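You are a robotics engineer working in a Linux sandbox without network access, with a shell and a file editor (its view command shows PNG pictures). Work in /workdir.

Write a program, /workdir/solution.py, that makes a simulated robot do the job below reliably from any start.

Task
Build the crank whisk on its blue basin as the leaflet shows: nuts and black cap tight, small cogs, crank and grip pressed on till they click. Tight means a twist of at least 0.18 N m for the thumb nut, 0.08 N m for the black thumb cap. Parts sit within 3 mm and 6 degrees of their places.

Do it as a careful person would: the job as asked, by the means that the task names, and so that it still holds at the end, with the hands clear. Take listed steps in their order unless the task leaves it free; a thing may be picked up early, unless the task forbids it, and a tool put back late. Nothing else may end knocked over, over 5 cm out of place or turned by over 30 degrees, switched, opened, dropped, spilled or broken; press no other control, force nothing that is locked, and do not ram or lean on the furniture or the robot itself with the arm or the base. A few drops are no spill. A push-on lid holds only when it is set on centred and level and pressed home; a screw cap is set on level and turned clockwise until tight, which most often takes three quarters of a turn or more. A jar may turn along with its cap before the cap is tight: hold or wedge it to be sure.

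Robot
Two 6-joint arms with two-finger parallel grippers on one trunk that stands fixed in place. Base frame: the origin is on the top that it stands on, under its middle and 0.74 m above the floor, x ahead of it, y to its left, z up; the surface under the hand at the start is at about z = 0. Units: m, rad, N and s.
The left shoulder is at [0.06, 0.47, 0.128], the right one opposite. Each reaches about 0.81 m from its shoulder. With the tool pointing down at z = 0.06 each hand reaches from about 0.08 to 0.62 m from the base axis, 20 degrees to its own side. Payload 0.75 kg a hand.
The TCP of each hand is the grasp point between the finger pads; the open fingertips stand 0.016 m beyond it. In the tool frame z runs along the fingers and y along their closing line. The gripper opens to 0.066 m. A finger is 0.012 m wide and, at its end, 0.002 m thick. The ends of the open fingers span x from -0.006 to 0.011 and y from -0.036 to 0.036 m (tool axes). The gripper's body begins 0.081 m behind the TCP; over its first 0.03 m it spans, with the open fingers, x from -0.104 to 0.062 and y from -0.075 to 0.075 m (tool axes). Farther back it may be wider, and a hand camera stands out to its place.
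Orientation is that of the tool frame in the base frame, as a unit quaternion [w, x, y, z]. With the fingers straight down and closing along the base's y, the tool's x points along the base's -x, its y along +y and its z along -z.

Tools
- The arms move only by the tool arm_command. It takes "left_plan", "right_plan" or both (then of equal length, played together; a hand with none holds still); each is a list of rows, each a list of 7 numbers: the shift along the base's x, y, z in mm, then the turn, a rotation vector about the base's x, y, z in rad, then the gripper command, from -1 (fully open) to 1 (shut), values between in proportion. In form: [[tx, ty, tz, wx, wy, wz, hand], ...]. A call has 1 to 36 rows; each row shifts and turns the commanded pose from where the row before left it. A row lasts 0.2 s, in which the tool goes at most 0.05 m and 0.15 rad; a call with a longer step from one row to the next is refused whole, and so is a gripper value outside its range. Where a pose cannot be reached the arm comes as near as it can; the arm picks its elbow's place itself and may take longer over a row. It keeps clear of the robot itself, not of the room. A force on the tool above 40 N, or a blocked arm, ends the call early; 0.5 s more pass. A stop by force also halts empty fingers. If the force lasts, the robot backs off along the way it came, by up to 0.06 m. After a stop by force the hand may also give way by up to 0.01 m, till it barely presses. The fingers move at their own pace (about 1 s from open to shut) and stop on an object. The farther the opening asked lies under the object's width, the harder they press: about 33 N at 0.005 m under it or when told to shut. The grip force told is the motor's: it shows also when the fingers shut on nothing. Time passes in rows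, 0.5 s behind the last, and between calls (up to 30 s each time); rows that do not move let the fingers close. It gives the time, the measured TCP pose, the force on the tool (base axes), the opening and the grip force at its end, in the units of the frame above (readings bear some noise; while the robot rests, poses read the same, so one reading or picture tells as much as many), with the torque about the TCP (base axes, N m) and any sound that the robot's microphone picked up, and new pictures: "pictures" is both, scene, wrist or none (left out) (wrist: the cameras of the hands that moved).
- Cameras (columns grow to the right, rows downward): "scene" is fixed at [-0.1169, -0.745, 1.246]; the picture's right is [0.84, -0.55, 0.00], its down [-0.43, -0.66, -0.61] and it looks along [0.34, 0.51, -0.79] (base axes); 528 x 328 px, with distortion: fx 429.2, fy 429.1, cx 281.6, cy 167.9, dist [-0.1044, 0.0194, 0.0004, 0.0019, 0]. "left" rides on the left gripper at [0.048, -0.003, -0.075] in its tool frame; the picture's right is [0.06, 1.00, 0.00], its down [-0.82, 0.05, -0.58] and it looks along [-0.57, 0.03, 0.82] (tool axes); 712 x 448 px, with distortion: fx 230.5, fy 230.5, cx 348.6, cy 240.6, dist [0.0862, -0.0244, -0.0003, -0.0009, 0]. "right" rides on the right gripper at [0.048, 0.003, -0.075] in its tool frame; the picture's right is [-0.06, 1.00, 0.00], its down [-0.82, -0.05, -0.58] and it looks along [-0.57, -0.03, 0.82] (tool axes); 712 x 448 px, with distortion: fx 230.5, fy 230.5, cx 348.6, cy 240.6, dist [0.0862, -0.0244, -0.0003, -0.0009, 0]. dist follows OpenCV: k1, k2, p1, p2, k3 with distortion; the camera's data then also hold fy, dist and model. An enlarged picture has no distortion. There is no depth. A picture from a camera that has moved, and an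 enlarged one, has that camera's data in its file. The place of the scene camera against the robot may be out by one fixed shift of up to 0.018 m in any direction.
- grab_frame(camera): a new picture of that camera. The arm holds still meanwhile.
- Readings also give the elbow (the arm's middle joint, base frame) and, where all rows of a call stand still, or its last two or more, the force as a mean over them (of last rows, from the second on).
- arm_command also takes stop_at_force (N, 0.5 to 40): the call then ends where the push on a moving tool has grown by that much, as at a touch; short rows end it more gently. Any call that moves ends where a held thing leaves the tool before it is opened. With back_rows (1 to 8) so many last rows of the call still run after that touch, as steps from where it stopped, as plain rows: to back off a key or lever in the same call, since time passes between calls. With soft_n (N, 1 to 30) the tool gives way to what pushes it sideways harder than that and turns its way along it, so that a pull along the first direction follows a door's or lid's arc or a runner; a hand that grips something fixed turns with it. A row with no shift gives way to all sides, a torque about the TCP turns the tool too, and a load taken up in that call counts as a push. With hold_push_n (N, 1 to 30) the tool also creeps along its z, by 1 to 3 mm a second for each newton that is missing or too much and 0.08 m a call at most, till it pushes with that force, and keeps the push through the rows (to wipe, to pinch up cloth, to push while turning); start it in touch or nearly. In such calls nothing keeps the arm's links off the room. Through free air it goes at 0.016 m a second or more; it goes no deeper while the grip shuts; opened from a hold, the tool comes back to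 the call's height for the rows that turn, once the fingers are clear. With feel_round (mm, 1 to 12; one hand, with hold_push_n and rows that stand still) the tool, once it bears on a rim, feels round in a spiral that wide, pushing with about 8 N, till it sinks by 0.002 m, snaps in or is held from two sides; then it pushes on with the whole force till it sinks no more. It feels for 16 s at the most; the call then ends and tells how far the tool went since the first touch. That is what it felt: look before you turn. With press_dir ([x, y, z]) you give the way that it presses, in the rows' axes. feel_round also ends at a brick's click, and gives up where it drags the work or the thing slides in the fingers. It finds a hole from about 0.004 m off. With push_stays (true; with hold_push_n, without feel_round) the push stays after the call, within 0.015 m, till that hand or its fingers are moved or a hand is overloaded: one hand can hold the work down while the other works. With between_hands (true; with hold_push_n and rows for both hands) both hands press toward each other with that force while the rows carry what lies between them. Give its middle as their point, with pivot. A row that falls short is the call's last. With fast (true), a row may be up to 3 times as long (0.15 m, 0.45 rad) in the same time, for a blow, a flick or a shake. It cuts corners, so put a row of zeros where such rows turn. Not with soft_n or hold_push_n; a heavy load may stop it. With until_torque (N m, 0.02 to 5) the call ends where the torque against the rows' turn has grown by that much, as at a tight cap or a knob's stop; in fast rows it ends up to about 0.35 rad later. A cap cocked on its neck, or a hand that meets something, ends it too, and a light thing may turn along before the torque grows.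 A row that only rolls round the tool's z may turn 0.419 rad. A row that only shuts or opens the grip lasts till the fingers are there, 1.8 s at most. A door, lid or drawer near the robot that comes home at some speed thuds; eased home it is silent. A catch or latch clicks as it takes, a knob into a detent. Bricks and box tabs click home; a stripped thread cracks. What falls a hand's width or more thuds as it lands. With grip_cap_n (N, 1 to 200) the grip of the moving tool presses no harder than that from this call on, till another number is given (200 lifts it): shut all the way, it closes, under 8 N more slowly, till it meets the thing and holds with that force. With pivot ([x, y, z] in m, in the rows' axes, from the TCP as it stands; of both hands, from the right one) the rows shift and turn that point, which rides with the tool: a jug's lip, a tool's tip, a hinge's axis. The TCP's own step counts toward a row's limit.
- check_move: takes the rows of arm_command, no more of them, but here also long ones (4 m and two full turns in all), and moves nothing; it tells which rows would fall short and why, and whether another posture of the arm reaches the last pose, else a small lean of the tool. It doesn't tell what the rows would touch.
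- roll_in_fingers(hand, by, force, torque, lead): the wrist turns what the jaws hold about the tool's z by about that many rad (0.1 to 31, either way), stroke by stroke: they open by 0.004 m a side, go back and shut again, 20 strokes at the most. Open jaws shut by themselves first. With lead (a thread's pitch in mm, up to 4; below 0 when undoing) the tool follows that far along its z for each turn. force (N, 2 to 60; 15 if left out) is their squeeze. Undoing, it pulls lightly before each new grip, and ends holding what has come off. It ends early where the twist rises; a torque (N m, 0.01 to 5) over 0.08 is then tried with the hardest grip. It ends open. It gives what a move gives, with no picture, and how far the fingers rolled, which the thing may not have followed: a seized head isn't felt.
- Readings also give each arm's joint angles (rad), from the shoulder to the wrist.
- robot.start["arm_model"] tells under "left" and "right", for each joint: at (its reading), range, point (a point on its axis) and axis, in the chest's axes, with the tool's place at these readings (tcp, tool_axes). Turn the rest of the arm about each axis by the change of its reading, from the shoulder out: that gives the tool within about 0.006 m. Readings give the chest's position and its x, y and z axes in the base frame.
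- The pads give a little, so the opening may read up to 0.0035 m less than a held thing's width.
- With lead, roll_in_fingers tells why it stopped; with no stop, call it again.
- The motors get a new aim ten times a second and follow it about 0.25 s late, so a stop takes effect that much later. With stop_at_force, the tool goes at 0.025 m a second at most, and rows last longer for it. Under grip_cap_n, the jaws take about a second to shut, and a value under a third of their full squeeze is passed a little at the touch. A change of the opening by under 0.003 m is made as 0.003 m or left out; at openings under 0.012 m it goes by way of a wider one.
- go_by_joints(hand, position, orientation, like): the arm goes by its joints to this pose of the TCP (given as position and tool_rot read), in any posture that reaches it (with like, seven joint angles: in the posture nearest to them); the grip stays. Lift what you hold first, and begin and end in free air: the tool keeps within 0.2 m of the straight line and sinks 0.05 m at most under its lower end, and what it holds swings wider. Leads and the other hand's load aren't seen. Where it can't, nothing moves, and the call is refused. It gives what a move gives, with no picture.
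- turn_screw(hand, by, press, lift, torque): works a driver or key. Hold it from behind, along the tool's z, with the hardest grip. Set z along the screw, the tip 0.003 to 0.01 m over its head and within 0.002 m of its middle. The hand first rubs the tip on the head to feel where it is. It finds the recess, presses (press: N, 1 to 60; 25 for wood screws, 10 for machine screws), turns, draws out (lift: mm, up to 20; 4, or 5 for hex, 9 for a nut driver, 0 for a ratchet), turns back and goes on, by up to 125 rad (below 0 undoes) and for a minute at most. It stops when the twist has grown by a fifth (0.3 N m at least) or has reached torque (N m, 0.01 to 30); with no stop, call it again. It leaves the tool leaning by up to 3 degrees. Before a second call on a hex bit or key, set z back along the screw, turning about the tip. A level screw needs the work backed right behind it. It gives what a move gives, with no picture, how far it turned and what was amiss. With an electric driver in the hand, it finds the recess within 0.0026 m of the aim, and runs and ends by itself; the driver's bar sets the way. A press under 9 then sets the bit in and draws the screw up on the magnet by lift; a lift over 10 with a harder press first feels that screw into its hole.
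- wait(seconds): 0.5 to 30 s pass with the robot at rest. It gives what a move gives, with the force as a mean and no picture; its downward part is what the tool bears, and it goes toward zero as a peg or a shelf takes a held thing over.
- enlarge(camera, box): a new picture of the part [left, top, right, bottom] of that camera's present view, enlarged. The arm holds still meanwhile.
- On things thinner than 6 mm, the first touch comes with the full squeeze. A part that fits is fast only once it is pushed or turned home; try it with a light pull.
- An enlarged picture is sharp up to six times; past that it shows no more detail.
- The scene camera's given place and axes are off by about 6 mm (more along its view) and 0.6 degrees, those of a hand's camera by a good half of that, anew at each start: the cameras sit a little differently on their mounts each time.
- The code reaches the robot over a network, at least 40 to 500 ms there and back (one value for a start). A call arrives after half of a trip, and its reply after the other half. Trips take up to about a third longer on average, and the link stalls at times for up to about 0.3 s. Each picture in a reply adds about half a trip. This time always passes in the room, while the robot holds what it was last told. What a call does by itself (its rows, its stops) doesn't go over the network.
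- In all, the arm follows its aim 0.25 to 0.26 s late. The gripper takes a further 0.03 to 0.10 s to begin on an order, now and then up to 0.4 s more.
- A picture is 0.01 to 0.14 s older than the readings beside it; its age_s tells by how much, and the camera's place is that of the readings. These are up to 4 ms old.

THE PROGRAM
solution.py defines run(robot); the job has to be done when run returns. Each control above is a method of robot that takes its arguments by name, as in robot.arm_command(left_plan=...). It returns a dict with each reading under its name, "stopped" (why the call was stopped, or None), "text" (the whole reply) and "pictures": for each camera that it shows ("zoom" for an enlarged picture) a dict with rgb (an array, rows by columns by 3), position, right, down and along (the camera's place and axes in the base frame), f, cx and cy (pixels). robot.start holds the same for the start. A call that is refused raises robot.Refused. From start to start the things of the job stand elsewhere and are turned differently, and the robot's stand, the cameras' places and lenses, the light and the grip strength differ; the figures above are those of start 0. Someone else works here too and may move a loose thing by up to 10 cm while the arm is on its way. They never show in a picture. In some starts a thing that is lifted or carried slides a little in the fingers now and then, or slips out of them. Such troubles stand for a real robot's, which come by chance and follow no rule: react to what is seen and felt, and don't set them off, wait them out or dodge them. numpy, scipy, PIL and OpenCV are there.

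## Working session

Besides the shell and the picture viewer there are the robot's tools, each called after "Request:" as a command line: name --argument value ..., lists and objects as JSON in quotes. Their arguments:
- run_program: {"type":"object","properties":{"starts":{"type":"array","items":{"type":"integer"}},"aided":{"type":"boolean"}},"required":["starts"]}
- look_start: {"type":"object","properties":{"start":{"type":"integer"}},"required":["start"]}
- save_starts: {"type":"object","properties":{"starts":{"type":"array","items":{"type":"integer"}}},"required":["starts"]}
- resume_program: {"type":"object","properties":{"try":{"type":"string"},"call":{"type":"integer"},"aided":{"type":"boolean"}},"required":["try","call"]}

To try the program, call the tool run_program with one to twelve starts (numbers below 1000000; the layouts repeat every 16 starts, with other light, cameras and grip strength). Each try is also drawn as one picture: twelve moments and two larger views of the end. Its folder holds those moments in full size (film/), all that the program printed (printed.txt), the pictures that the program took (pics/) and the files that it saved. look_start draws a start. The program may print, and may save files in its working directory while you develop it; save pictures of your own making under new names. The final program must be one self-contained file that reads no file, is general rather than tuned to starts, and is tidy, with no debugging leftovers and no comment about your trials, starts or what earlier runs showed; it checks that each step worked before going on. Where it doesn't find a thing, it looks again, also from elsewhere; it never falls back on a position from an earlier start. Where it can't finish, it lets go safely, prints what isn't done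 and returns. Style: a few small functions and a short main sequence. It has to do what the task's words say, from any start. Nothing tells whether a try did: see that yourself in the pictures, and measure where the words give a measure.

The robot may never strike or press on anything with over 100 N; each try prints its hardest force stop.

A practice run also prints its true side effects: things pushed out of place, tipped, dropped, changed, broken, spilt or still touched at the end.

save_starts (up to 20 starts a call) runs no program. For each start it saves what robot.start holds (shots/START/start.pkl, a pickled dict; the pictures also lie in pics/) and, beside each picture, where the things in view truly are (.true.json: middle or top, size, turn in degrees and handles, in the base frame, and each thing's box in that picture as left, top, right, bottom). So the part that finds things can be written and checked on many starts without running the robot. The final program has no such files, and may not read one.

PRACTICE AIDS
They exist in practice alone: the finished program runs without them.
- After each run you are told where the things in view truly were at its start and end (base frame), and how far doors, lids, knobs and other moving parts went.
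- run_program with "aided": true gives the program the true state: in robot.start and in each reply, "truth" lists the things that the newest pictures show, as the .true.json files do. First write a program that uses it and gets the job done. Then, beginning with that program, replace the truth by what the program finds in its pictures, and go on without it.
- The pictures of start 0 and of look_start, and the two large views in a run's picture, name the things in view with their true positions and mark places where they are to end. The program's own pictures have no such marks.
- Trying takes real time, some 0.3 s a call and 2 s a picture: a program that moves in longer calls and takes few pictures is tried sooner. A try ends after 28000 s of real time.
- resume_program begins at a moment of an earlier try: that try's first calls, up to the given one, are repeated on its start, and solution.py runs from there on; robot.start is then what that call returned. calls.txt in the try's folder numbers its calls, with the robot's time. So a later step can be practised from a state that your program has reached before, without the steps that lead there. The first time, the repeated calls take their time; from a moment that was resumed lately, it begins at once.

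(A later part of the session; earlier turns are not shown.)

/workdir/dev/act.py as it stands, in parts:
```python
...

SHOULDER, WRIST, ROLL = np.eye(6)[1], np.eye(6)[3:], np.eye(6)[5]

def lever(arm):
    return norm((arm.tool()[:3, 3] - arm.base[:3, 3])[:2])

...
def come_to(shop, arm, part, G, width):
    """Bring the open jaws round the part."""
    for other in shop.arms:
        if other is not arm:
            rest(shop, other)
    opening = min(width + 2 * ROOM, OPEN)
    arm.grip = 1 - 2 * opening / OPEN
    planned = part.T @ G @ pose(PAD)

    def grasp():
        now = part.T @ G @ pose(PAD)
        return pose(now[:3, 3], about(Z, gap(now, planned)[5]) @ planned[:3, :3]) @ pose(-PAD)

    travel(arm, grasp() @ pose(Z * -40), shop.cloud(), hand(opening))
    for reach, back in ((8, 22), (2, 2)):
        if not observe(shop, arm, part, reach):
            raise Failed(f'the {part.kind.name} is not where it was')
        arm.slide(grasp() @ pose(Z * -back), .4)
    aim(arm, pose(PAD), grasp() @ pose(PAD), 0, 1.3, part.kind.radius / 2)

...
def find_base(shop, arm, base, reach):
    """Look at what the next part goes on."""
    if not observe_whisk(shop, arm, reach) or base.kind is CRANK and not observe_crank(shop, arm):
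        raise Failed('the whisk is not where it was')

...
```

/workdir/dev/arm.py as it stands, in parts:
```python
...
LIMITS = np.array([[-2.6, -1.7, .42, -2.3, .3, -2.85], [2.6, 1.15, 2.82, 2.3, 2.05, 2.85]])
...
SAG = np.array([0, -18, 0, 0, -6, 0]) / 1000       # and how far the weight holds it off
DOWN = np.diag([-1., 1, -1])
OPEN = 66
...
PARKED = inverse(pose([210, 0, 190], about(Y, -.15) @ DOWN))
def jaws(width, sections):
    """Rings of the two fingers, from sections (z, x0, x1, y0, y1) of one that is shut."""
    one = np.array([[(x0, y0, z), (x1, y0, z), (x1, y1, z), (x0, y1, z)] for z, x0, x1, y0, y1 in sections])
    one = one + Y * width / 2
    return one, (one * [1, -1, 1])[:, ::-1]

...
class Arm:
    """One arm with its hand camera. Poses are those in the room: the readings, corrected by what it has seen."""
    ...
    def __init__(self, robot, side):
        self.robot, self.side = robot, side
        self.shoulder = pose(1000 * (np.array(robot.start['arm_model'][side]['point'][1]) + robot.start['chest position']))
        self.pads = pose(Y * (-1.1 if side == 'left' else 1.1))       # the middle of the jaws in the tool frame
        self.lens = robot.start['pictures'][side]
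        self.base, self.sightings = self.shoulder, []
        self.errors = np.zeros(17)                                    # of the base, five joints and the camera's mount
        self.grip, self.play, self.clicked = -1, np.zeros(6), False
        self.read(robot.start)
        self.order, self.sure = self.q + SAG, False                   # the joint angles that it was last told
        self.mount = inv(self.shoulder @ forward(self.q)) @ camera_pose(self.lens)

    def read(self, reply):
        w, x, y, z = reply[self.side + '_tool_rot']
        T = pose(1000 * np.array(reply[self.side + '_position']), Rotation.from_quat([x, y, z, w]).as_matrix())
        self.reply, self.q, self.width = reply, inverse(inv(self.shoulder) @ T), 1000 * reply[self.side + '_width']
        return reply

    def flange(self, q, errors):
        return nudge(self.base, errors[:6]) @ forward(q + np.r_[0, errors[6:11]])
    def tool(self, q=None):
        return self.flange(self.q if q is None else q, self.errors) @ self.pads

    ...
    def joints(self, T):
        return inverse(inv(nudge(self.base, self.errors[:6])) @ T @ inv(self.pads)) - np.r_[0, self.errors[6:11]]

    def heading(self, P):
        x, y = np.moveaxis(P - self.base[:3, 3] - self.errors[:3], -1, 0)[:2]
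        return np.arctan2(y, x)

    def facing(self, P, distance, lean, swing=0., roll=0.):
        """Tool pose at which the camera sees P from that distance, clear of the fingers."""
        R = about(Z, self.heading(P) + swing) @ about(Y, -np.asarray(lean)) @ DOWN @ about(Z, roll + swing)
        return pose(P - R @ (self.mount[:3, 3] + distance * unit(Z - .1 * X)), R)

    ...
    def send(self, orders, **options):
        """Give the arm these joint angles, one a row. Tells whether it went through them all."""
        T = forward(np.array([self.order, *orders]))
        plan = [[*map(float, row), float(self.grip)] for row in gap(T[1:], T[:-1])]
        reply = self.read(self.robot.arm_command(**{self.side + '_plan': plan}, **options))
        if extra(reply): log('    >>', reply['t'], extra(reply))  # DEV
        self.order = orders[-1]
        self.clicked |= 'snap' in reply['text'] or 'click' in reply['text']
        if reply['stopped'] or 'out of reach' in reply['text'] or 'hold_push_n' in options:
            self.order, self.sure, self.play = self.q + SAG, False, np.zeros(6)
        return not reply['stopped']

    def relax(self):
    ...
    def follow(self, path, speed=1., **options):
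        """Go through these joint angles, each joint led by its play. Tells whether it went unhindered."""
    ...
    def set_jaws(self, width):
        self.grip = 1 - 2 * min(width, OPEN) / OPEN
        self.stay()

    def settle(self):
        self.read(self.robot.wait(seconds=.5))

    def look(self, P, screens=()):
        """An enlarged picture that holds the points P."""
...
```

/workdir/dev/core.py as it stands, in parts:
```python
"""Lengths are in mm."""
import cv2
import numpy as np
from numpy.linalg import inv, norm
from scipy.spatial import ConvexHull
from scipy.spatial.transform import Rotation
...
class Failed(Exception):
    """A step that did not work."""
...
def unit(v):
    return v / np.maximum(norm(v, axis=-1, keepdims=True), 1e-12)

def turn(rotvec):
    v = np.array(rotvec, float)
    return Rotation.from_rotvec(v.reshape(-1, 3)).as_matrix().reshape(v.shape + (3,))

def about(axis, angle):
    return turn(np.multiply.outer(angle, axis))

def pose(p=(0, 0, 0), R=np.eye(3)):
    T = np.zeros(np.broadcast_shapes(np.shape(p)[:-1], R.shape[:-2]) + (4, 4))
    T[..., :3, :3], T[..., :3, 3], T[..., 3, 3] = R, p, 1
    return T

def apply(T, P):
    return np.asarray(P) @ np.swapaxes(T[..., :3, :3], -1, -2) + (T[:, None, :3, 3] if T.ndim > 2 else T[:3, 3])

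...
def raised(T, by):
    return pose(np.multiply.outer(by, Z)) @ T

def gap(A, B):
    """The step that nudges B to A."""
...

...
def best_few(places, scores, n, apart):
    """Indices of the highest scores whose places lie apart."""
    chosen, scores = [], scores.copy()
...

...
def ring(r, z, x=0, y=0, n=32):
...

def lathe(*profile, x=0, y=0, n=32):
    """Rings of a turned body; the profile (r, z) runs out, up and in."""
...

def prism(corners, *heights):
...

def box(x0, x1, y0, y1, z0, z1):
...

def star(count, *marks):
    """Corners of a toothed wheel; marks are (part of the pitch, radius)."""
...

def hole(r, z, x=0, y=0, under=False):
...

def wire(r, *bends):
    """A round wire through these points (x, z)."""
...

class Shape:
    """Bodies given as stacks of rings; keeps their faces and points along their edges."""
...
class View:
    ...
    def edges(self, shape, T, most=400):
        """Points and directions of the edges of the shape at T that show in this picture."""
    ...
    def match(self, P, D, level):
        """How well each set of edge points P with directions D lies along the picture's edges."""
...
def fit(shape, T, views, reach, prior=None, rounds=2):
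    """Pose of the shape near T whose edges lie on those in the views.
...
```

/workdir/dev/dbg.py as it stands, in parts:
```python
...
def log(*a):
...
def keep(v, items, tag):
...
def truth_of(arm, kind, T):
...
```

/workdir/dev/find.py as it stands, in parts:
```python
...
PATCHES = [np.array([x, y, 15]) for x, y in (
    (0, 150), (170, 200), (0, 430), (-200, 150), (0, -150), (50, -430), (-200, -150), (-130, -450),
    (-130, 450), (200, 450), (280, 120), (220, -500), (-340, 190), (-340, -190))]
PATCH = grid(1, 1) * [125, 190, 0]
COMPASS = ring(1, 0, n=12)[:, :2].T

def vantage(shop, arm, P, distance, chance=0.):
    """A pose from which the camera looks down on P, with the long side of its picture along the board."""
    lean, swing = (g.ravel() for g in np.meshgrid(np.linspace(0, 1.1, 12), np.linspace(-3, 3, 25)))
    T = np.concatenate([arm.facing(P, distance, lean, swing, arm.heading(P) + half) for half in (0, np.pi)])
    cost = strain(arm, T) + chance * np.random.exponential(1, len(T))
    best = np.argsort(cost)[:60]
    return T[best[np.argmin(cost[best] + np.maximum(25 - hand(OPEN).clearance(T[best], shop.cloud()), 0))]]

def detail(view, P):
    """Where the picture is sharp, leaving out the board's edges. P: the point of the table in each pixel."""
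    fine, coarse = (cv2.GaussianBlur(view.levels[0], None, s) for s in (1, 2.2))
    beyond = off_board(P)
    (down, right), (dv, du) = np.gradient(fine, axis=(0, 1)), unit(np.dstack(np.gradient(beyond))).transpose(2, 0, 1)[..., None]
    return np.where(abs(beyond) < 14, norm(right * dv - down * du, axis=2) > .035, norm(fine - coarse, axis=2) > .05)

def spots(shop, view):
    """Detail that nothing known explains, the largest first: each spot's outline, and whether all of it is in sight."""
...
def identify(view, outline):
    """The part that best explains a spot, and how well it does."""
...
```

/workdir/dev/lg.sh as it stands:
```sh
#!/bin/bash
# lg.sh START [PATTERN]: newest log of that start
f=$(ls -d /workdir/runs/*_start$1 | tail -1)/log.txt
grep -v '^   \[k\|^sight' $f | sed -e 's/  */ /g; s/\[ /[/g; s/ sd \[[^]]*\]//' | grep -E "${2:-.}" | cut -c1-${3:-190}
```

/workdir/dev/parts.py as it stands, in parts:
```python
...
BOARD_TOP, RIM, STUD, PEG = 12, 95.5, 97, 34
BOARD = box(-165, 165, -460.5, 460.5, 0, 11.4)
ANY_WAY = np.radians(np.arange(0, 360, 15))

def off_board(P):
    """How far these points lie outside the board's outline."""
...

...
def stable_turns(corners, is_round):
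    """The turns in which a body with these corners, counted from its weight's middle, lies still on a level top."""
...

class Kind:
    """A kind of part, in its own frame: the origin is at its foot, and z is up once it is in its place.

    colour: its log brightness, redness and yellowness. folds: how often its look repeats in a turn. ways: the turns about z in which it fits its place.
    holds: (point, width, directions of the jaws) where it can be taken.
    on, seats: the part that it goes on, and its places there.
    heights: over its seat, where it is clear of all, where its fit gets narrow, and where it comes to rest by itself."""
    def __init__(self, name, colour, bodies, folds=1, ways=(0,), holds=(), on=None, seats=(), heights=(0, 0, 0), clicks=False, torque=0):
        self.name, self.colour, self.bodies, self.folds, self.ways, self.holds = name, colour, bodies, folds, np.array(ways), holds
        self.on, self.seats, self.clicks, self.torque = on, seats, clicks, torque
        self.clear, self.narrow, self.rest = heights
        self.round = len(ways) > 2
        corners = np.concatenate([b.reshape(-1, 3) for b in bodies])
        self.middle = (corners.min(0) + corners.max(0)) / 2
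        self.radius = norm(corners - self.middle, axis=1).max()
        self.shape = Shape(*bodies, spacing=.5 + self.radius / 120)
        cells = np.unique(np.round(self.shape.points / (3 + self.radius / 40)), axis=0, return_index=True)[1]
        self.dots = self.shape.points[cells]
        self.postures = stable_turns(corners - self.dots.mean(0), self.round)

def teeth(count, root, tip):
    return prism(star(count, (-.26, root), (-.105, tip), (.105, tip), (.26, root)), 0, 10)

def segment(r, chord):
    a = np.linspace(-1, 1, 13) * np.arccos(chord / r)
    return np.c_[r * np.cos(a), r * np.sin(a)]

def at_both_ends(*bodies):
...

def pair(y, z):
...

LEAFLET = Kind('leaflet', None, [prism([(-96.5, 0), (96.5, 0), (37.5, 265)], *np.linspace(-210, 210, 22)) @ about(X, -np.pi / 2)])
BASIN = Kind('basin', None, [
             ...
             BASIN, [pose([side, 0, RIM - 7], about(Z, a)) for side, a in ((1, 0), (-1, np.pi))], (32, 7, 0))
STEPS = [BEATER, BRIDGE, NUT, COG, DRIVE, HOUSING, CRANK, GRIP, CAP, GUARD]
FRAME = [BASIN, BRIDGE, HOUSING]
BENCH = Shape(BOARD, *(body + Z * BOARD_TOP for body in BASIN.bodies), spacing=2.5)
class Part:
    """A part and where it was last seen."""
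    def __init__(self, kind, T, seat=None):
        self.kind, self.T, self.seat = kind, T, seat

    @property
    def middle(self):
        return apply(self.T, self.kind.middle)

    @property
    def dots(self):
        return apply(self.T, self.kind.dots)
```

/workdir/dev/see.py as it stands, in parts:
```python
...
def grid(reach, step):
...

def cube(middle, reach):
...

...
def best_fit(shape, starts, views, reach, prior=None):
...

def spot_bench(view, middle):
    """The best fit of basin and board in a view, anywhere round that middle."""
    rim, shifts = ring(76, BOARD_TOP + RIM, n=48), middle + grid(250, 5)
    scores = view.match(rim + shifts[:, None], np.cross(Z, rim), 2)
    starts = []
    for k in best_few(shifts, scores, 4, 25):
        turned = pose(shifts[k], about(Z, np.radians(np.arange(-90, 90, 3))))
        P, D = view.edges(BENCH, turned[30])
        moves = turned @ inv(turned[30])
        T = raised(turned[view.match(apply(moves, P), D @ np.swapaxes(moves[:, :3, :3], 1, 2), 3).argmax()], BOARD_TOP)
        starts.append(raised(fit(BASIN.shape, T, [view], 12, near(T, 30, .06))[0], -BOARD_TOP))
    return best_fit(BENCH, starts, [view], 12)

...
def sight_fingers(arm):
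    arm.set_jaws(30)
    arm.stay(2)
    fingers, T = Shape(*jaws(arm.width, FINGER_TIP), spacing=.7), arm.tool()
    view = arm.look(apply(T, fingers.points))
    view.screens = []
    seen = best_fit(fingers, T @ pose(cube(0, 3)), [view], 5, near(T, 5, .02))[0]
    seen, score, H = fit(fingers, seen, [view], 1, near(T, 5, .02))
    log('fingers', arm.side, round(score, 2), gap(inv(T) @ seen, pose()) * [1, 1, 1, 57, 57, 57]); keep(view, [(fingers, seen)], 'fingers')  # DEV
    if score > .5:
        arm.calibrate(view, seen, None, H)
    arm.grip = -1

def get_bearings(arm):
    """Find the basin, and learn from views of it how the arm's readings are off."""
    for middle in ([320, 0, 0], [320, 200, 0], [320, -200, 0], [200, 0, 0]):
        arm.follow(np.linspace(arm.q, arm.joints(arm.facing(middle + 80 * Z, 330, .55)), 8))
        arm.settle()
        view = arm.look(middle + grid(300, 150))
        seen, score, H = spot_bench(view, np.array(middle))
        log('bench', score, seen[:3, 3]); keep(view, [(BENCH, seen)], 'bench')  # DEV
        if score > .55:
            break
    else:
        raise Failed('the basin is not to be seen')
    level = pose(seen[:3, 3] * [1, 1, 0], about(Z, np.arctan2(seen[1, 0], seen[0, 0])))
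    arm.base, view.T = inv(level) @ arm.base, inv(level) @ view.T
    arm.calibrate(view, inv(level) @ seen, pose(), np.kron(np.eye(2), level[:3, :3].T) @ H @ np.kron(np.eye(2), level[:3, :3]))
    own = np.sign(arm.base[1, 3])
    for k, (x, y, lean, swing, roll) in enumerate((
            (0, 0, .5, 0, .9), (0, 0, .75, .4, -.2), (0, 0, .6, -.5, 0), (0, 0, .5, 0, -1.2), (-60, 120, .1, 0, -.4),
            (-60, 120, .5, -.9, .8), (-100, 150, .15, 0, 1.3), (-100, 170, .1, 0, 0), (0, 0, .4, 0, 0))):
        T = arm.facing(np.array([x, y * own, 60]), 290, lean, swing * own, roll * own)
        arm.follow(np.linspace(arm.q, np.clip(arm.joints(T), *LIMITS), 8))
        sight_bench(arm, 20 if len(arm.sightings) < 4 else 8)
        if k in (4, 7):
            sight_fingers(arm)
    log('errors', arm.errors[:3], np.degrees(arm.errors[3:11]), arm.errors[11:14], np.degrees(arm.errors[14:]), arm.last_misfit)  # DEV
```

View /workdir/start0/pics/000_scene.png

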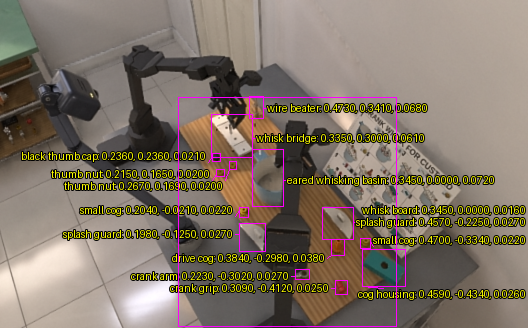

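```bash
cd /workdir; mkdir -p old/ctx4 && cp dev/*.py old/ctx4/ && cd dev && python - <<'EOF'
import re
s=open('parts.py').read()
a=s.index('class Kind:'); b=s.index('def teeth(')
s=s[:a]+'''class Kind:
    """A kind of thing, in its own frame: the origin is at its foot, and z is up once it is in its place.

    colour: its log brightness, redness and yellowness.
    folds: how often its look repeats in a turn. ways: the turns about z in which it fits its place.
    holds: (point, width, directions of the jaws in degrees, cost) for where it can be taken.
    on, seats: the part that it goes on, and its places there.
    heights: over its seat, where it is clear of all, where its fit gets narrow, and where it comes to rest by itself.
    aside: how far along its x it keeps off till it is down at the narrow fit.
    crown: (height, width) at which the fingertips press it home. torque: what makes it tight."""
    def __init__(self, name, bodies, colour=None, folds=1, ways=(0,), holds=(), on=None, seats=(), heights=(0, 0, 0),
                 aside=0, crown=None, torque=0):
        self.name, self.bodies, self.colour, self.folds, self.holds = name, bodies, colour, folds, holds
        self.on, self.seats, self.aside, self.crown, self.torque = on, seats, aside, crown, torque
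        self.clear, self.narrow, self.rest = heights
        self.ways, self.round = pose(R=about(Z, np.radians(ways))), len(ways) > 2
        corners = np.concatenate([b.reshape(-1, 3) for b in bodies])
        self.middle = (corners.min(0) + corners.max(0)) / 2
        self.radius = norm(corners - self.middle, axis=1).max()
        self.shape = Shape(*bodies, spacing=.5 + self.radius / 120)
        cells = np.unique(np.round(self.shape.points / (3 + self.radius / 40)), axis=0, return_index=True)[1]
        self.dots = self.shape.points[cells]
        self.postures = stable_turns(corners - self.dots.mean(0), self.round)

'''+s[b:]
s=s.replace("ANY_WAY = np.radians(np.arange(0, 360, 15))","ANY_WAY = range(0, 360, 15)")
a=s.index("LEAFLET = Kind"); b=s.index("STEPS = [")
s=s[:a]+'''LEAFLET = Kind('leaflet', [prism([(-96.5, 0), (96.5, 0), (37.5, 265)], *np.linspace(-210, 210, 22)) @ about(X, -np.pi / 2)])
STANDS = Kind('stands', [*(box(-50, 30, y - 6, y + 6, 0, 12) for y in (235, 365)),
                         *(lathe((4, 0), (4, 20), (0, 20), x=98, y=y, n=12) for y in (199, 299))])
PEDESTAL = Kind('pedestal', [lathe((112, 0), (112, 20), (112, 40), (112, 55), (92, 65), *((74, z) for z in range(70, 200, 20)), (0, 190))])
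MAST = Kind('mast', [np.array([ring(58, z, -60 - max(0, z - 100) * .4, 0, 20) for z in range(0, 330, 20)])])
BASIN = Kind('basin', [
    lathe((66.4, 0), (66.4, 6), (71, 6.2), (74.35, 23), (77.85, 95.8), (73.4, 95.8), (70.8, 25), (67.1, 12), (0, 12), n=64),
    *at_both_ends(box(-19.9, 19.9, 74, 112.7, 85.3, 94.6), lathe((3, 94.6), (3, 119), (2.4, 119.8), (0, 119.8), y=STUD, n=16))])
BEATER = Kind('beater', [
    lathe((4.4, 3), (4.4, 1), (5.4, 0), (8, 0), (8, 24), (5, 29), (5, 61.7), (7.5, 61.7), (7.5, 69.7), (5, 69.7),
          (5, 93.3), (4, 93.3), (4, 108.4), (2, 112), (0, 112), n=24),
    *(wire(.9, (7, 5.6), (17, 8), (24.45, 14.8), (27.5, 26.5), (25.55, 40.5), (18, 54.7), (6.5, 66.3)) @ about(Z, k * np.pi / 4)
      for k in range(8))],
    colour=(4.55, .08, .12), folds=8, ways=ANY_WAY, holds=[(Z * 84, 10, [0], 0), (Z * 101, 8, [0], 8)],
    on=BASIN, seats=pair(-PEG, 12), heights=(100, 22, 0))
BRIDGE = Kind('bridge', [
    box(-28.1, 28.1, -112.1, 112.1, 0, 10.1), lathe((4.9, 10), (4.9, 62.7), (2.9, 62.7), (2.9, 72), (1.5, 74), (0, 74), n=16),
    *at_both_ends(box(-27.9, 27.9, 59.8, 63.4, 10, 14.5), hole(3.45, 10.1, y=STUD), hole(5.4, 10.1, y=PEG))],
    colour=(5.3, .03, .03), folds=2, ways=(0, 180),
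    holds=[(Z * 40, 10, [-15, 0, 15], 0), (Z * 50, 10, [45, 90, 135], 12), (Z * 6, 56, [90], 12)],
    on=BASIN, seats=[pose(Z * RIM)], heights=(48, 28.5, 0))
NUT = Kind('thumb nut', [
    prism(star(18, (0, 14), (.5, 13.3)), 5.6, 15.5), lathe((3.3, 0), (6.5, 0), (7, .5), (7, 5.6)), hole(3.3, 15.5)],
    colour=(4.45, .27, .87), folds=18, ways=ANY_WAY, holds=[(Z * 10.5, 28, [0], 0), (Z * 7, 28, [0], 8)],
    on=BRIDGE, seats=pair(STUD, 10), heights=(28, 14.5, 6), torque=.18)
COG = Kind('small cog', [
    teeth(14, 12.35, 15.35), lathe((9.5, 10), (9.5, 19.4), (8.9, 20), (4.35, 20), (4.35, 10)), hole(5.35, 0, under=True)],
    colour=(4.7, .2, 1), folds=14, ways=ANY_WAY, holds=[(Z * 18, 19, [0], 0), (Z * 5, 28, [0], 8)],
    on=BRIDGE, seats=pair(PEG, 10.5), heights=(32, 17, 5), crown=(20, 10))
DRIVE = Kind('drive cog', [
    teeth(20, 18.4, 21.3), lathe((11, 10), (11, 39.4), (10.4, 40), (8, 40), (8, 50), (6.85, 52), (5.45, 52), (5.45, 10))],
    colour=(4.45, .64, 1), folds=20, ways=ANY_WAY, holds=[(Z * 31, 22, [0], 0), (Z * 5, 40, [0], 12)],
    on=BRIDGE, seats=[pose(Z * 10)], heights=(78, 53, 0))
HOUSING = Kind('housing', [
    box(-27.9, 27.9, -58, 58, 0, 27.8), hole(11.9, 27.8), box(-25, 25, -55, 55, 0, 1)[:2]],
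    colour=(4.55, -.75, -.31), folds=2, ways=(0, 180), holds=[(Z * 18, 56, [90], 0)],
    on=BRIDGE, seats=[pose(Z * 10)], heights=(78, 15, 0))
CRANK = Kind('crank', [
    lathe((8.4, 0), (14, 0), (14, 10.8), (8.4, 10.8), (8.4, 0)), box(12, 63.4, -7.8, 7.8, .3, 8.3),
    lathe((4, 8.3), (4, 27.2), (2.5, 29.7), (0, 29.7), x=54.7, n=16)],
    colour=(4.9, .04, .05),
    holds=[(Z * 7, 28, [*range(-30, 31, 15), *range(150, 211, 15)], 0), ((30, 0, 6), 16, [0, 180], 10), ((54.7, 0, 20), 8, ANY_WAY[::3], 15)],
    on=BRIDGE, seats=[pose(Z * 50, about(Z, -np.pi / 2))], heights=(38, 12, 5), crown=(10.8, 21))
GRIP = Kind('grip', [
    lathe((4.4, 6), (4.4, .6), (5, 0), (10.3, 0), (11, .7), (11, 22), (13.4, 25.9), (13.5, 29.5), (12.9, 31.9), (9.5, 35.3), (0, 37.3))],
    colour=(4.4, 1.06, .5), ways=ANY_WAY, holds=[(Z * 16, 24, [0], 0)],
    on=CRANK, seats=[pose([54.7, 0, 8.5])], heights=(35, 21, 5), crown=(36.5, 10))
CAP = Kind('thumb cap', [
    *(prism(star(12, (0, 13.6), (.25, 13.1), (.5, 12.5), (.75, 13.1)), *z) for z in ((0, 12), (12.6, 16.6))), hole(3.3, 0, under=True)],
    colour=(4, .03, .01), folds=12, ways=ANY_WAY, holds=[(Z * 10, 26, [0], 0), (Z * 6, 26, [0], 8)],
    on=BRIDGE, seats=[pose(Z * 63)], heights=(25, 11, 5), torque=.08)
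GUARD = Kind('guard', [
    prism(segment(78.5, 29), 7, 10.1), prism(segment(70, 29.9), 0, 7), box(46, 57, -15, 15, 10.1, 27.2)],
    colour=(5.2, .04, .03),
    holds=[((51.5, 0, 21), 11, [90, 270], 0), ((51.5, 0, 21), 30, [0, 180], 0), ((53.7, 0, 7), 49.5, [90, 270], 15)],
    on=BASIN, seats=[pose([side, 0, RIM - 7], about(Z, a)) for side, a in ((1, 0), (-1, np.pi))], heights=(32, 8, 0), aside=20)
'''+s[b:]
s=s.replace('''    """A part and where it was last seen."""
    def __init__(self, kind, T, seat=None):
        self.kind, self.T, self.seat = kind, T, seat
''','''    """A thing and where it was last seen; its seat once it is on one, and whether it is fast there."""
    def __init__(self, kind, T, seat=None):
        self.kind, self.T, self.seat, self.fast = kind, T, seat, False
''')
open('parts.py','w').write(s)

s=open('arm.py').read()
s=s.replace("""        self.grip, self.play, self.clicked = -1, np.zeros(6), False
""","""        self.opening, self.play, self.clicked = OPEN, np.zeros(6), False
        self.part = self.held = None                                  # what it carries, and its pose in the hand
""")
s=s.replace("""1000 * reply[self.side + '_width']
        return reply""","""1000 * reply[self.side + '_width']
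        if self.part:
            self.part.T = self.tool() @ self.held
        return reply""")
s=s.replace("plan = [[*map(float, row), float(self.grip)] for row in gap(T[1:], T[:-1])]","plan = [[*map(float, row), max(-1., 1 - 2 * float(self.opening) / OPEN)] for row in gap(T[1:], T[:-1])]")
s=s.replace("""        return not reply['stopped']
""","""        if self.part and 'left the tool' in reply['text']:
            raise Failed(f'the {self.part.kind.name} has slipped out')
        return not reply['stopped']
""")
s=s.replace("        self.grip = 1 - 2 * min(width, OPEN) / OPEN\n","        self.opening = min(width, OPEN)\n")
s=s.replace("""    def facing(self""","""    def lever(self, T):
        return norm((T[:3, 3] - self.base[:3, 3])[:2])

    def facing(self""")
s=s.replace("DOWN = np.diag","SHOULDER, WRIST, ROLL = np.eye(6)[1], np.eye(6)[3:], np.eye(6)[5]\nDOWN = np.diag")
open('arm.py','w').write(s)

s=open('see.py').read()
s=s.replace("arm.grip = -1","arm.opening = OPEN")
s=s.replace('''def spot_bench(view, middle):
    """The best fit of basin and board in a view, anywhere round that middle."""''','''def spot_basin(view, shape, middle):
    """The best fit in a view, anywhere round that middle, of a shape that holds the basin at the height of the board."""''')
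s=s.replace("P, D = view.edges(BENCH, turned[30])","P, D = view.edges(shape, turned[30])").replace("return best_fit(BENCH, starts, [view], 12)","return best_fit(shape, starts, [view], 12)")
s=s.replace("spot_bench(view, np.array(middle))","spot_basin(view, BENCH, np.array(middle))")
open('see.py','w').write(s)
s=open('core.py').read()
s=s.replace("import cv2\n","from functools import lru_cache\n\nimport cv2\n").replace("import ConvexHull","import ConvexHull, cKDTree")
open('core.py','w').write(s)
EOF
cat > move.py <<'EOF'
from parts import *  # DEV

# ---------------------------------------------------------------- the work place

class Shop:
    """The arms, and all that they know of the room."""
    def __init__(self, robot):
        self.arms = [Arm(robot, side) for side in ('left', 'right')]
        self.basin = Part(BASIN, pose(Z * BOARD_TOP), pose())
        self.leaflet = Part(LEAFLET, pose([283, -270, 0]))
        self.parts = [self.basin, self.leaflet, Part(STANDS, pose(Z * BOARD_TOP))]
        self.lead = self.parts[-1].middle       # where a search begins
        self.chance = 0                         # how much the choices vary, so that a mishap is not repeated

    def things(self):
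        """The parts, and the arms' pedestals with the mast between them."""
        feet = [(arm.base[:3, 3] + arm.errors[:3]) * [1, 1, 0] for arm in self.arms]
        return [*self.parts, *(Part(PEDESTAL, pose(foot)) for foot in feet), Part(MAST, pose(np.mean(feet, 0)))]

    def cloud(self, but=None):
        return np.float32(np.concatenate([p.dots for p in self.things() if p is not but]))

    def screens(self, part, *more):
        """What may hide some of the part."""
        return [(p.kind.shape, p.T) for p in self.parts
                if p not in (part, *more) and norm(p.middle - part.middle) < p.kind.radius + part.kind.radius + 40]

    def fitted(self, kind=None):
        return [p for p in self.parts if p.seat is not None and kind in (None, p.kind)]

    def loose(self, kind):
        return [p for p in self.parts if p.seat is None and p.kind is kind]

    def lacks(self, *kinds):
        return any(len(self.fitted(kind) + self.loose(kind)) < len(kind.seats) for kind in kinds)

    def place(self, kind, seat):
        return self.fitted(kind.on)[0].T @ seat

    def note(self, part):
        """Note a part that was found, in place of the nearest of its kind if they have to be the same."""
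        twin = min(self.loose(part.kind), key=lambda p: norm(p.middle - part.middle), default=None)
        if twin and (norm(twin.middle - part.middle) < 12 or not self.lacks(part.kind)):
            self.parts.remove(twin)
        if self.lacks(part.kind):
            self.parts.append(part)

    def lose(self, part):
        self.parts.remove(part)
        self.lead = part.middle * [1, 1, 0]

    def vary(self, cost):
        return cost + self.chance * np.random.exponential(1, np.shape(cost))

# ---------------------------------------------------------------- keeping clear

HAND_BODY = [box(-36, 36, -80, 80, -120, -76), box(30, 68, -20, 20, -110, -67),
             box(-114, -25, -38, 38, -168, -98), box(-38, 38, -38, 38, -240, -115)]
FINGER = [(-81, -29, 29, 6, 28), (-55, -29, 29, 6, 28), (-26, -17, 21, 3.5, 21), (16.3, -1.4, 9, -.2, 2), (16.3, 3, 4, .5, 1)]

def floor(P):
    return BOARD_TOP * (off_board(P) < 2)

class Hull:
    """Convex bodies that ride with the tool."""
    def __init__(self, *bodies):
        self.corners = np.concatenate([b.reshape(-1, 3) for b in bodies])
        self.planes = [np.float32(np.unique(ConvexHull(b.reshape(-1, 3)).equations.round(3), axis=0)) for b in bodies]

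    def clearance(self, T, cloud):
        """Distance from the table and from the points of the cloud, at each of the tool poses T."""
        corners = apply(T, self.corners)
        free = (corners[..., 2] - floor(corners)).min(-1)
        tree = np.ascontiguousarray(cloud[((cloud > corners.min((0, 1)) - 25) & (cloud < corners.max((0, 1)) + 25)).all(1)].T)
        for k, back in enumerate(np.float32(inv(T))):
            P = tree[:, ((tree > corners[k].min(0)[:, None] - 25) & (tree < corners[k].max(0)[:, None] + 25)).all(0)]
            P = back[:3, :3] @ P + back[:3, 3:]
            free[k] = min(free[k], *((planes[:, :3] @ P + planes[:, 3:]).max(0).min(initial=25) for planes in self.planes))
        return free

@lru_cache
def hand(width):
    return Hull(*HAND_BODY, *jaws(min(width, OPEN), FINGER))

def laden(arm):
    """The hand as it is, with what it carries."""
    load = [apply(arm.held, arm.part.kind.dots)] if arm.part else []
    return Hull(*HAND_BODY, *jaws(max(arm.width, arm.opening), FINGER), *load)

def strain(arm, T):
    """How awkward these tool poses are for the arm."""
    q = arm.joints(T)
    slack = np.minimum(q - LIMITS[0], LIMITS[1] - q)
    lean = np.arccos(np.clip(-T[..., 2, 2], -1, 1))
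    return ((np.maximum(2.5 - slack / [.1, .1, .22, .1, .15, .1], 0) ** 2).sum(-1)
            + .08 * q[..., 5] ** 2 + 2 * lean ** 2 + 1e3 * (slack.min(-1) < .02))

def hoist(arm, T, height):
    """Joint angles from T straight up to that height; where the arm is too short for it, the shoulder tilts it up."""
    wanted = raised(T, np.linspace(0, max(0, height - T[2, 3]), 6))
    q = np.clip(arm.joints(wanted), *LIMITS)
    return q - np.outer((wanted - arm.tool(q))[:, 2, 3] / arm.lever(T), SHOULDER)

def carry(arm, T, cloud):
    """Go to T by the lowest way that keeps clear: up, across and down."""
    hull = laden(arm)
    for extra_height in (0, 50, 100):
        ways = []
        for height in np.linspace(min(T[2, 3], arm.tool()[2, 3]) + extra_height, 400, 14):
            up, down = hoist(arm, arm.tool(), height), hoist(arm, T, height)
            path = np.r_[up[1:-1], np.linspace(up[-1], down[-1], 20), down[-2::-1]]
            poses = arm.tool(path)
            away = np.minimum(*(norm(gap(poses, A) * [1, 1, .3, 150, 150, 150], axis=1) for A in (arm.tool(), poses[-1])))
            ways.append(((hull.clearance(poses, cloud) - np.minimum(away / 2, 20)).min(), path))
            if ways[-1][0] > 0:
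                break
        spare, path = max(ways, key=lambda way: round(way[0]))
        log('  travel', arm.side, T[:3, 3], 'spare', spare, 'top', arm.tool(path)[:, 2, 3].max())  # DEV
        if spare < -14:
            raise Failed('no way is clear')
        if arm.follow(path[:-5]) and arm.follow(path[-5:], .7) and norm(gap(arm.tool(), arm.tool(path[-1]))[:3]) < 20:
            return
    raise Failed('the arm was held up on its way')

def park(shop, arm):
    if norm(arm.q - PARKED) > .2:
        carry(arm, arm.tool(PARKED), shop.cloud(arm.part))

def travel(shop, arm, T):
    """Go to T, with the other arm out of the way."""
    park(shop, shop.arms[arm is shop.arms[0]])
    carry(arm, T, shop.cloud(arm.part))
EOF
cat > work.py <<'EOF'
from see import *  # DEV

# ---------------------------------------------------------------- looking closely

SEEN = .42      # the share of a part's edges that has to show where it is taken to be

def spin(T, T0):
    """How far T is turned from T0 about its own z."""
    M = T0[:3, :3].T @ T[:3, :3]
    return np.arctan2(M[1, 0] - M[0, 1], M[0, 0] + M[1, 1])

def shifted(view, kind, guesses, reach):
    """The guesses at a part's pose, each shifted within reach to where it matches the view best: (match, pose), best first."""
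    ray = apply(guesses[0], kind.middle) - view.T[:3, 3]
    pixel = norm(ray) / view.f
    level = int(np.clip(np.log2(max(reach / 5, .5) / pixel), 1, 4))
    side = unit(np.cross(view.T[:3, 1], ray))
    shifts = grid(reach, pixel * 2 ** level) @ [side, np.cross(unit(ray), side), Z]
    ranked = []
    for T in guesses:
        P, D = view.edges(kind.shape, T, 100)
        scores = view.match(P + shifts[:, None], D, level) if len(P) > 10 else [-1]
        ranked.append((np.max(scores), pose(shifts[np.argmax(scores)]) @ T))
    return sorted(ranked, key=lambda guess: -guess[0])

def refine(view, kind, starts, reach, prior):
    """The best fit of a part from these starts, with its teeth or wires in step, and the share of its edges that show."""
    phases = pose(R=about(Z, np.arange(3 if kind.folds > 2 else 1) * 2 * np.pi / 3 / kind.folds))
    T = best_fit(kind.shape, starts, [view], max(reach / 3.5, 1), prior)[0]
    return best_fit(kind.shape, T @ phases, [view], 1, prior)[:2]

def observe(shop, arm, part, reach, turns=np.eye(3)[None]):
    """Look at a part near its last pose, and note where it is. Tells whether it was seen."""
    kind = part.kind
    arm.settle()
    guesses = part.T @ pose(R=turns)
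    around = cube(part.middle, max(kind.radius * (kind.radius < 40) + reach + 4, 30))
    view = arm.look(np.r_[apply(guesses, kind.dots[::5]).reshape(-1, 3), around], shop.screens(part))
    anchor = kind.middle * (len(turns) == 1)

    def prior(T):
        return np.r_[(apply(T, anchor) - apply(part.T, anchor)) / reach, (T[:3, 2] - part.T[:3, 2]) / .1]

    T, score = refine(view, kind, [guesses[0], *(T for _, T in shifted(view, kind, guesses, reach)[:3])], reach, prior)
    log('  see', kind.name, round(score, 2), 'at', T[:3, 3], 'moved', gap(T, part.T) * [1, 1, 1, 57, 57, 57], truth_of(arm, kind, T)); keep(view, [(kind.shape, T)], kind.name.split()[-1])  # DEV
    if score > SEEN:
        part.T = T @ pose(R=about(Z, -spin(T, part.T) * kind.round))
    return score > SEEN

def observe_whisk(shop, arm, reach):
    """Look at the basin with what is built on it, and move all of that to where it shows. Tells whether it was seen."""
    frame, was = [p for p in shop.fitted() if p.kind in FRAME], raised(shop.basin.T, -BOARD_TOP)
    shape = Shape(*(apply(inv(was) @ p.T, body) for p in frame for body in p.kind.bodies), spacing=1.5)
    view = arm.look(np.r_[apply(was, shape.points[::20]), cube(shop.basin.middle, 2 * reach)], shop.screens(*frame))

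    def prior(T):
        return np.r_[gap(T, was)[:2] / reach, T[2, 3] / 2, T[:2, 2] / .006]

    starts = [spot_basin(view, shape, was[:3, 3])] if reach > 20 else [fit(shape, was, [view], r, prior) for r in (1, reach)]
    T, score, _ = fit(shape, max(starts, key=lambda found: found[1])[0], [view], 1, prior)
    log('  see whisk', round(score, 2), 'at', T[:3, 3], 'moved', gap(T, was) * [1, 1, 1, 57, 57, 57], truth_of(arm, BASIN, raised(T, 12))); keep(view, [(shape, T)], 'whisk')  # DEV
    if score > SEEN:
        level = pose(apply(T, Z * (BOARD_TOP + RIM)) - Z * (BOARD_TOP + RIM), about(Z, spin(T, pose())))
        for part in shop.fitted():
            part.T = level @ inv(was) @ part.T
    return score > SEEN

def check(shop, arm, part, reach):
    """Make sure of a part that is not in the hand."""
    if not observe(shop, arm, part, reach):
        shop.lose(part)
        raise Failed(f'the {part.kind.name} is not where it was')

def check_hand(shop, arm, reach):
    if arm.width < 3 or not observe(shop, arm, arm.part, reach):
        raise Failed(f'the {arm.part.kind.name} has slipped')
    arm.held = inv(arm.tool()) @ arm.part.T
    log('  held', arm.held[:3, 3], arm.held[:3, 2], 'width', arm.width)  # DEV

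def check_base(shop, arm, kind, reach):
    """Make sure of what a part of this kind goes on. The crank turns freely on its post."""
    if not observe_whisk(shop, arm, reach):
        raise Failed('the whisk is not where it was')
    if kind.on is CRANK:
        if not observe(shop, arm, shop.fitted(CRANK)[0], 1.5, about(Z, np.radians(np.r_[0:40:2.5, -40:0:2.5]))):
            raise Failed('the crank is not to be seen')
        for grip in shop.fitted(GRIP):
            grip.T = raised(shop.place(GRIP, grip.seat), GRIP.rest * (not grip.fast))
EOF
cat > plan.py <<'EOF'
from find import *  # DEV

# ---------------------------------------------------------------- choosing a grasp

PAD = np.array([2.5, 0, 11])        # the point of the jaws that holds a part
ROOM = 7                            # kept free at either side of it while they come
RELAY = 18                          # the cost of laying a part down and taking it anew
LEANS = np.arange(-180, 180, 7.5)

def tool_at(point, ways, leans):
    """Tool poses with the pads at that point, for each direction of the jaws and each lean (degrees)."""
    R = about(Z, np.radians(ways))[:, None] @ about(Y, np.radians(leans)) @ DOWN
    return pose(point, R.reshape(-1, 3, 3)) @ pose(-PAD)

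@lru_cache
def grasps(kind):
    """Tool poses in the part's frame at which only the pads touch it; its width there, and the cost."""
    found, aloft = [], pose(Z * 1000)
    for point, width, ways, cost in kind.holds:
        G = tool_at(point, ways, LEANS)
        found += [(g, width, cost) for g in G[hand(width + 6).clearance(aloft @ G, apply(aloft, kind.dots)) > 0]]
    return [np.array(column) for column in zip(*found)]

def effort(arm, T, widths, cloud, lift, margin=25):
    """How awkward and tight the tool poses T[grasp, way] are. Only each grasp's ways within a margin of its best count."""
    cost = np.maximum(strain(arm, T), strain(arm, raised(T, lift))) + 15 * T[..., 2, 1] ** 2
    wanted, free = cost <= np.minimum(cost.min(1, keepdims=True) + margin, 45), np.full(cost.shape, -9.)
    for width in np.unique(widths[wanted.any(1)]):
        chosen = wanted & (widths == width)[:, None]
        free[chosen] = hand(width).clearance(T[chosen], cloud)
    return cost + np.maximum(3 - free / 2, 0) ** 2 + 1e3 * (free < -2.5)

def laybys(shop, part):
    """Poses in which the part can lie in free places, and the cost of leaving it so."""
    kind, P = part.kind, grid(440, 20)
    room = cKDTree(shop.cloud(part)[:, :2]).query(P[:, :2])[0] - kind.radius
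    reach = np.array([norm((P - arm.base[:3, 3])[:, :2], axis=1) for arm in shop.arms])
    merits = np.minimum(room, 90) - abs(reach.min(0) - 380) / 4 + 30 * (reach.max(0) < 500)
    merits[(room < 15) | (abs(off_board(P)) < kind.radius) | (abs(P[:, 0] + 60) > 220)] = -np.inf
    options = []
    for spot in P[best_few(P, shop.vary(merits / 5), 5, 150)]:
        for R in kind.postures:
            lying = about(Z, np.radians(ANY_WAY[::24 if kind.round and abs(R[2, 2]) > .99 else 2])) @ R
            foot = floor(spot) - (kind.dots - kind.middle) @ R[2]
            options += [(pose(spot + Z * foot.max() - A @ kind.middle, A), 6 * (R[2, 2] < .99)) for A in lying]
    if not options:
        raise Failed('no place is free')
    return [np.array(column) for column in zip(*options)]

def route(shop, part, goal):
    """The first leg of the easiest way to bring the part to the goal, if need be by way of the table.

    Gives the cost, the arm, the grasp, its width, the pose to bring the part to, and whether that is the goal."""
    kind = part.kind
    G, widths, own = grasps(kind)
    alike, cloud = kind.ways @ G[:, None], shop.cloud(part)

    def costs(place, room, cloud, lift, margin):
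        return shop.vary(np.array([effort(arm, place @ alike, widths + room, cloud, lift, margin) for arm in shop.arms]))

    take = costs(part.T, 2 * ROOM, shop.cloud(), 30, 25) + own[:, None]
    places, left = [goal], np.zeros(1)
    put = np.array([costs(goal, 8, cloud, kind.clear, 25) + 2 * np.arccos(np.clip(-G[:, 2, 2:3], -1, 1)) ** 2])
    if (take.min(-1) + put[0].min(-1)).min() > RELAY + 8:
        lying, penalty = laybys(shop, part)
        places += list(lying)
        put = np.r_[put, [costs(place, 2 * ROOM, cloud, 30, 0) for place in lying]]
        left, least = np.r_[0, np.full(len(lying), np.inf)], put.min(-1)
        for _ in range(4):
            onward = (least + left[:, None, None]).min(0)
            left[1:] = (least[1:] + own + onward).min((1, 2)) + RELAY + penalty
    total = take.min(-1) + put.min(-1) + left[:, None, None]
    k, a, g = np.unravel_index(total.argmin(), total.shape)
    first, second = kind.ways[take[a, g].argmin()], kind.ways[put[k, a, g].argmin()]
    log('  route', kind.name, total.min(), 'direct', total[0].min(), shop.arms[a].side, 'take', take[a, g].min(), 'put', put[k, a, g].min(), 'left', left[k], 'G', G[g][:3, 2], widths[g], 'to', places[k][:3, 3], places[k][:3, 2])  # DEV
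    return total.min(), shop.arms[a], first @ G[g], widths[g], places[k] @ second @ inv(first), k == 0

def nearest_layby(shop, arm):
    """Where the part can best be left as it lies in the hand."""
    lying, penalty = laybys(shop, arm.part)
    places = lying[:, None] @ arm.part.kind.ways
    cost = effort(arm, places @ inv(arm.held), np.full(len(lying), round(arm.width) + 10), shop.cloud(arm.part), 30, 3) + penalty[:, None]
    return places[np.unravel_index(cost.argmin(), cost.shape)]
EOF
python - <<'EOF'
s=open('find.py').read()
a=s.index("def vantage"); b=s.index("def detail")
s=s[:a]+'''def overlook(shop, arm, P, distance):
    """Go to where the camera looks down on P, with the long side of its picture along the board."""
    lean, swing = (g.ravel() for g in np.meshgrid(np.linspace(0, 1.1, 12), np.linspace(-3, 3, 25)))
    T = np.concatenate([arm.facing(P, distance, lean, swing, arm.heading(P) + half) for half in (0, np.pi)])
    cost = shop.vary(strain(arm, T)) + np.maximum(200 - T[:, 2, 3], 0) / 5
    best = np.argsort(cost)[:60]
    travel(shop, arm, T[best[np.argmin(cost[best] + 25 - laden(arm).clearance(T[best], shop.cloud(arm.part)))]])
    arm.settle()

def find_leaflet(shop):
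    """It stands behind the board."""
    arm, guess = shop.arms[1], shop.leaflet.T
    for y in (0, 120, -120):
        P = apply(guess, [-110, y, 15])
        overlook(shop, arm, P, 420)
        view = arm.look(P + 1.6 * PATCH)
        shop.leaflet.T, score, _ = best_fit(LEAFLET.shape, pose(np.outer(np.arange(-96, 97, 16), Y)) @ guess, [view], 8,
                                            lambda T: gap(T, guess) / [10, 200, 2, .01, .01, .03])
        log('leaflet', score, shop.leaflet.T[:3, 3]); keep(view, [(LEAFLET.shape, shop.leaflet.T)], 'leaflet')  # DEV
        if score > SEEN:
            return

def find_whisk(shop, arm):
    overlook(shop, arm, shop.basin.middle, 330)
    if not observe_whisk(shop, arm, 100):
        raise Failed('the whisk is not to be seen')

'''+s[b:]
s=s.replace("COMPASS = ","KNOWN = 1.05    # how well a part has to explain a spot\nCOMPASS = ")
s+='''
def scan(shop, P):
    """Look down on the patch round P and note the parts on it. Gives the places of what is only partly in sight."""
    arm, tried = shop.arms[int(P[1] < 0)], []
    arm.opening = OPEN
    overlook(shop, arm, P, 400)
    view = arm.look(P + PATCH)
    log('SCAN', P, arm.side, arm.reply['t']); keep(view, [(p.kind.shape, p.T) for p in shop.things()], 'patch')  # DEV
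    while True:
        fresh = [spot for spot in spots(shop, view) if all(norm(spot[0].mean(0) - middle) > 12 for middle in tried)]
        outline = next((outline for outline, whole in fresh if whole), None)
        if outline is None or len(tried) == 12:
            return [outline.mean(0) for outline, _ in fresh]
        tried.append(outline.mean(0))
        zoom = arm.look(np.concatenate([outline + shift for shift in cube(0, 20)]))
        score, part = identify(zoom, outline)
        log('  spot', tried[-1].round(), np.ptp(outline[:, :2], axis=0).round(), part and (part.kind.name, *map(float, part.info), part.middle.round(), truth_of(arm, part.kind, part.T))); keep(zoom, [(part.kind.shape, part.T)] if part else [], 'spot')  # DEV
        if score > KNOWN:
            shop.note(part)

def search(shop, *kinds):
    """Look over the table, the likeliest places first, till no part of these kinds is lacking."""
    glimpses = []
    for P in [shop.lead, *sorted(PATCHES, key=lambda P: norm(P - shop.lead) + 1e3 * (P[1] * shop.lead[1] < 0))]:
        if shop.lacks(*kinds):
            glimpses += scan(shop, P + np.random.uniform(-10, 10, 3) * [1, 1, 0] * shop.chance)
    for P in glimpses[:12]:
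        if shop.lacks(*kinds) and norm(shop.cloud()[:, :2] - P[:2], axis=1).min() > 15:
            scan(shop, P)
'''
open('find.py','w').write(s)
EOF
cd /workdir; dev/lg.sh 0 'TIGHTEN|NUT|twist|stroke' 150 | head -40
```

```text
TIGHTEN left 41 [0. 0. -1.]
 stroke 0 2.526 25.2 [2.96 -0.73 3.83 -0.55 -1.97 -4.79] [0.45, 0.27, 0.04]
 NUT [-1.29 1.03 4.79 -0.23 -0.05] basin [0.86 -0.18 0.29]
 stroke 1 2.516 26.8 [1.28 0.08 3.24 1.41 -4.74 -8.2 ] [0.17, 0.09, 0.07]
 NUT [-1.28 1.01 3.88 -0.3 0.03] basin [0.74 -0.05 0.25]
 stroke 2 2.513 25.2 [1.07 0.62 1.35 -0.81 3.98 -3.51] [0.33, 0.15, -0.01]
 NUT [-1.35 0.93 3.05 -0.31 -0.11] basin [0.43 0.24 1.1 ]
 stroke 3 2.513 25.2 [2.57 1.08 -0.01 -1.42 0.36 -5.32] [0.16, -0.09, -0.02]
 NUT [-1.2 0.9 2.35 -0.28 0.02] basin [-0.04 0.93 1.24]
 stroke 4 2.512 26.8 [1.29 0.58 2.12 -1.42 -1.28 -2.66] [0.31, 0.03, 0.06]
 NUT [-1.46 0.8 1.59 -0.43 0.04] basin [0.09 1.41 1.62]
 stroke 5 2.515 25.4 [-0.09 0.31 2.22 1.43 -1.14 1.17] [-0.17, -0.34, 0.04]
 NUT [-1.42 0.85 0.88 -0.31 -0.04] basin [-0.29 1.6 2.06]
 stroke 6 2.508 25.2 [0.54 2.3 -1.24 1.17 2.34 -6.36] [0.12, -0.09, 0.07]
 NUT [-1.4 0.83 0.04 -0.33 0.04] basin [-0.73 2.03 2.39]
 stroke 7 0.963 25.2 [1.7 -1.55 3.48 2.49 0.82 -1548.95] [-0.2, -0.08, -0.36]
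 twist 0.966 0.025 [0.2, 0.01, 0.29]
 twist 0.99 0.025 [0.27, 0.05, 0.34]
 twist 1.013 0.027 [0.28, 0.05, 0.4]
 twist 1.041 0.025 [0.25, 0.07, 0.43]
 twist 1.057 0.034 [-0.4, -0.12, 0.45]
 NUT [-1.48 0.96 -0.4 -0.38 0.08] basin [-0.7 2.11 2.27]
TIGHTEN right 41 [0. 0. -1.]
 stroke 0 2.469 25.2 [1.99 -1.11 5.16 1.45 -2.57 -2.17] [-0.26, 0.51, 0.03]
 NUT [-0.76 -0.05 5.66 0.16 -0.09] basin [-0.73 1.19 3.03]
 stroke 1 2.462 25.2 [2.98 1.69 -1.38 1.69 0.31 -6.39] [-0.2, 0.03, 0.02]
 NUT [-0.64 -0.03 4.65 0.22 0.04] basin [-0.1 0.56 2.54]
 stroke 2 2.456 25.2 [3.75 0.38 2.4 0.02 -2.79 -5.97] [0.03, -0.28, 0.06]
 NUT [-0.68 -0.02 4.13 0.35 0.04] basin [0.93 -2.34 1.83]
 stroke 3 2.452 26.8 [-0.17 0.74 1.16 0.23 -2.74 -9.37] [0.12, -0.35, 0.05]
 NUT [-0.76 0.33 2.66 0.34 -0.08] basin [1.5 -2.41 1.61]
 stroke 4 2.457 25.2 [2.37 -1.95 5.79 -2.22 -5.59 -5.69] [0.03, -0.22, 0.06]
 NUT [-0.83 0.28 2.1 0.26 0.1 ] basin [1.37 -2.74 1.76]
 stroke 5 2.454 25.0 [1.85 -0.44 4.29 3.19 -7.46 -7.84] [-0.32, 0.16, 0.05]
 NUT [-0.73 0.12 1.64 0.26 -0.06] basin [1.29 -2.68 1.49]
 stroke 6 2.457 26.8 [1.29 -1.54 4.79 1.13 -3.81 -6.53] [-0.02, 0.35, 0.0]
 NUT [-0.78 0.2 0.8 0.3 0.07] basin [1.62 -2.6 1.41]
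 stroke 7 0.8 25.4 [3.27 -2.54 5.55 0.13 4.46 -1663.94] [0.25, -0.26, -0.06]
 twist 0.798 0.029 [-0.54, 0.29, 0.29]
 twist 0.818 0.034 [-0.47, 0.22, 0.46]
```

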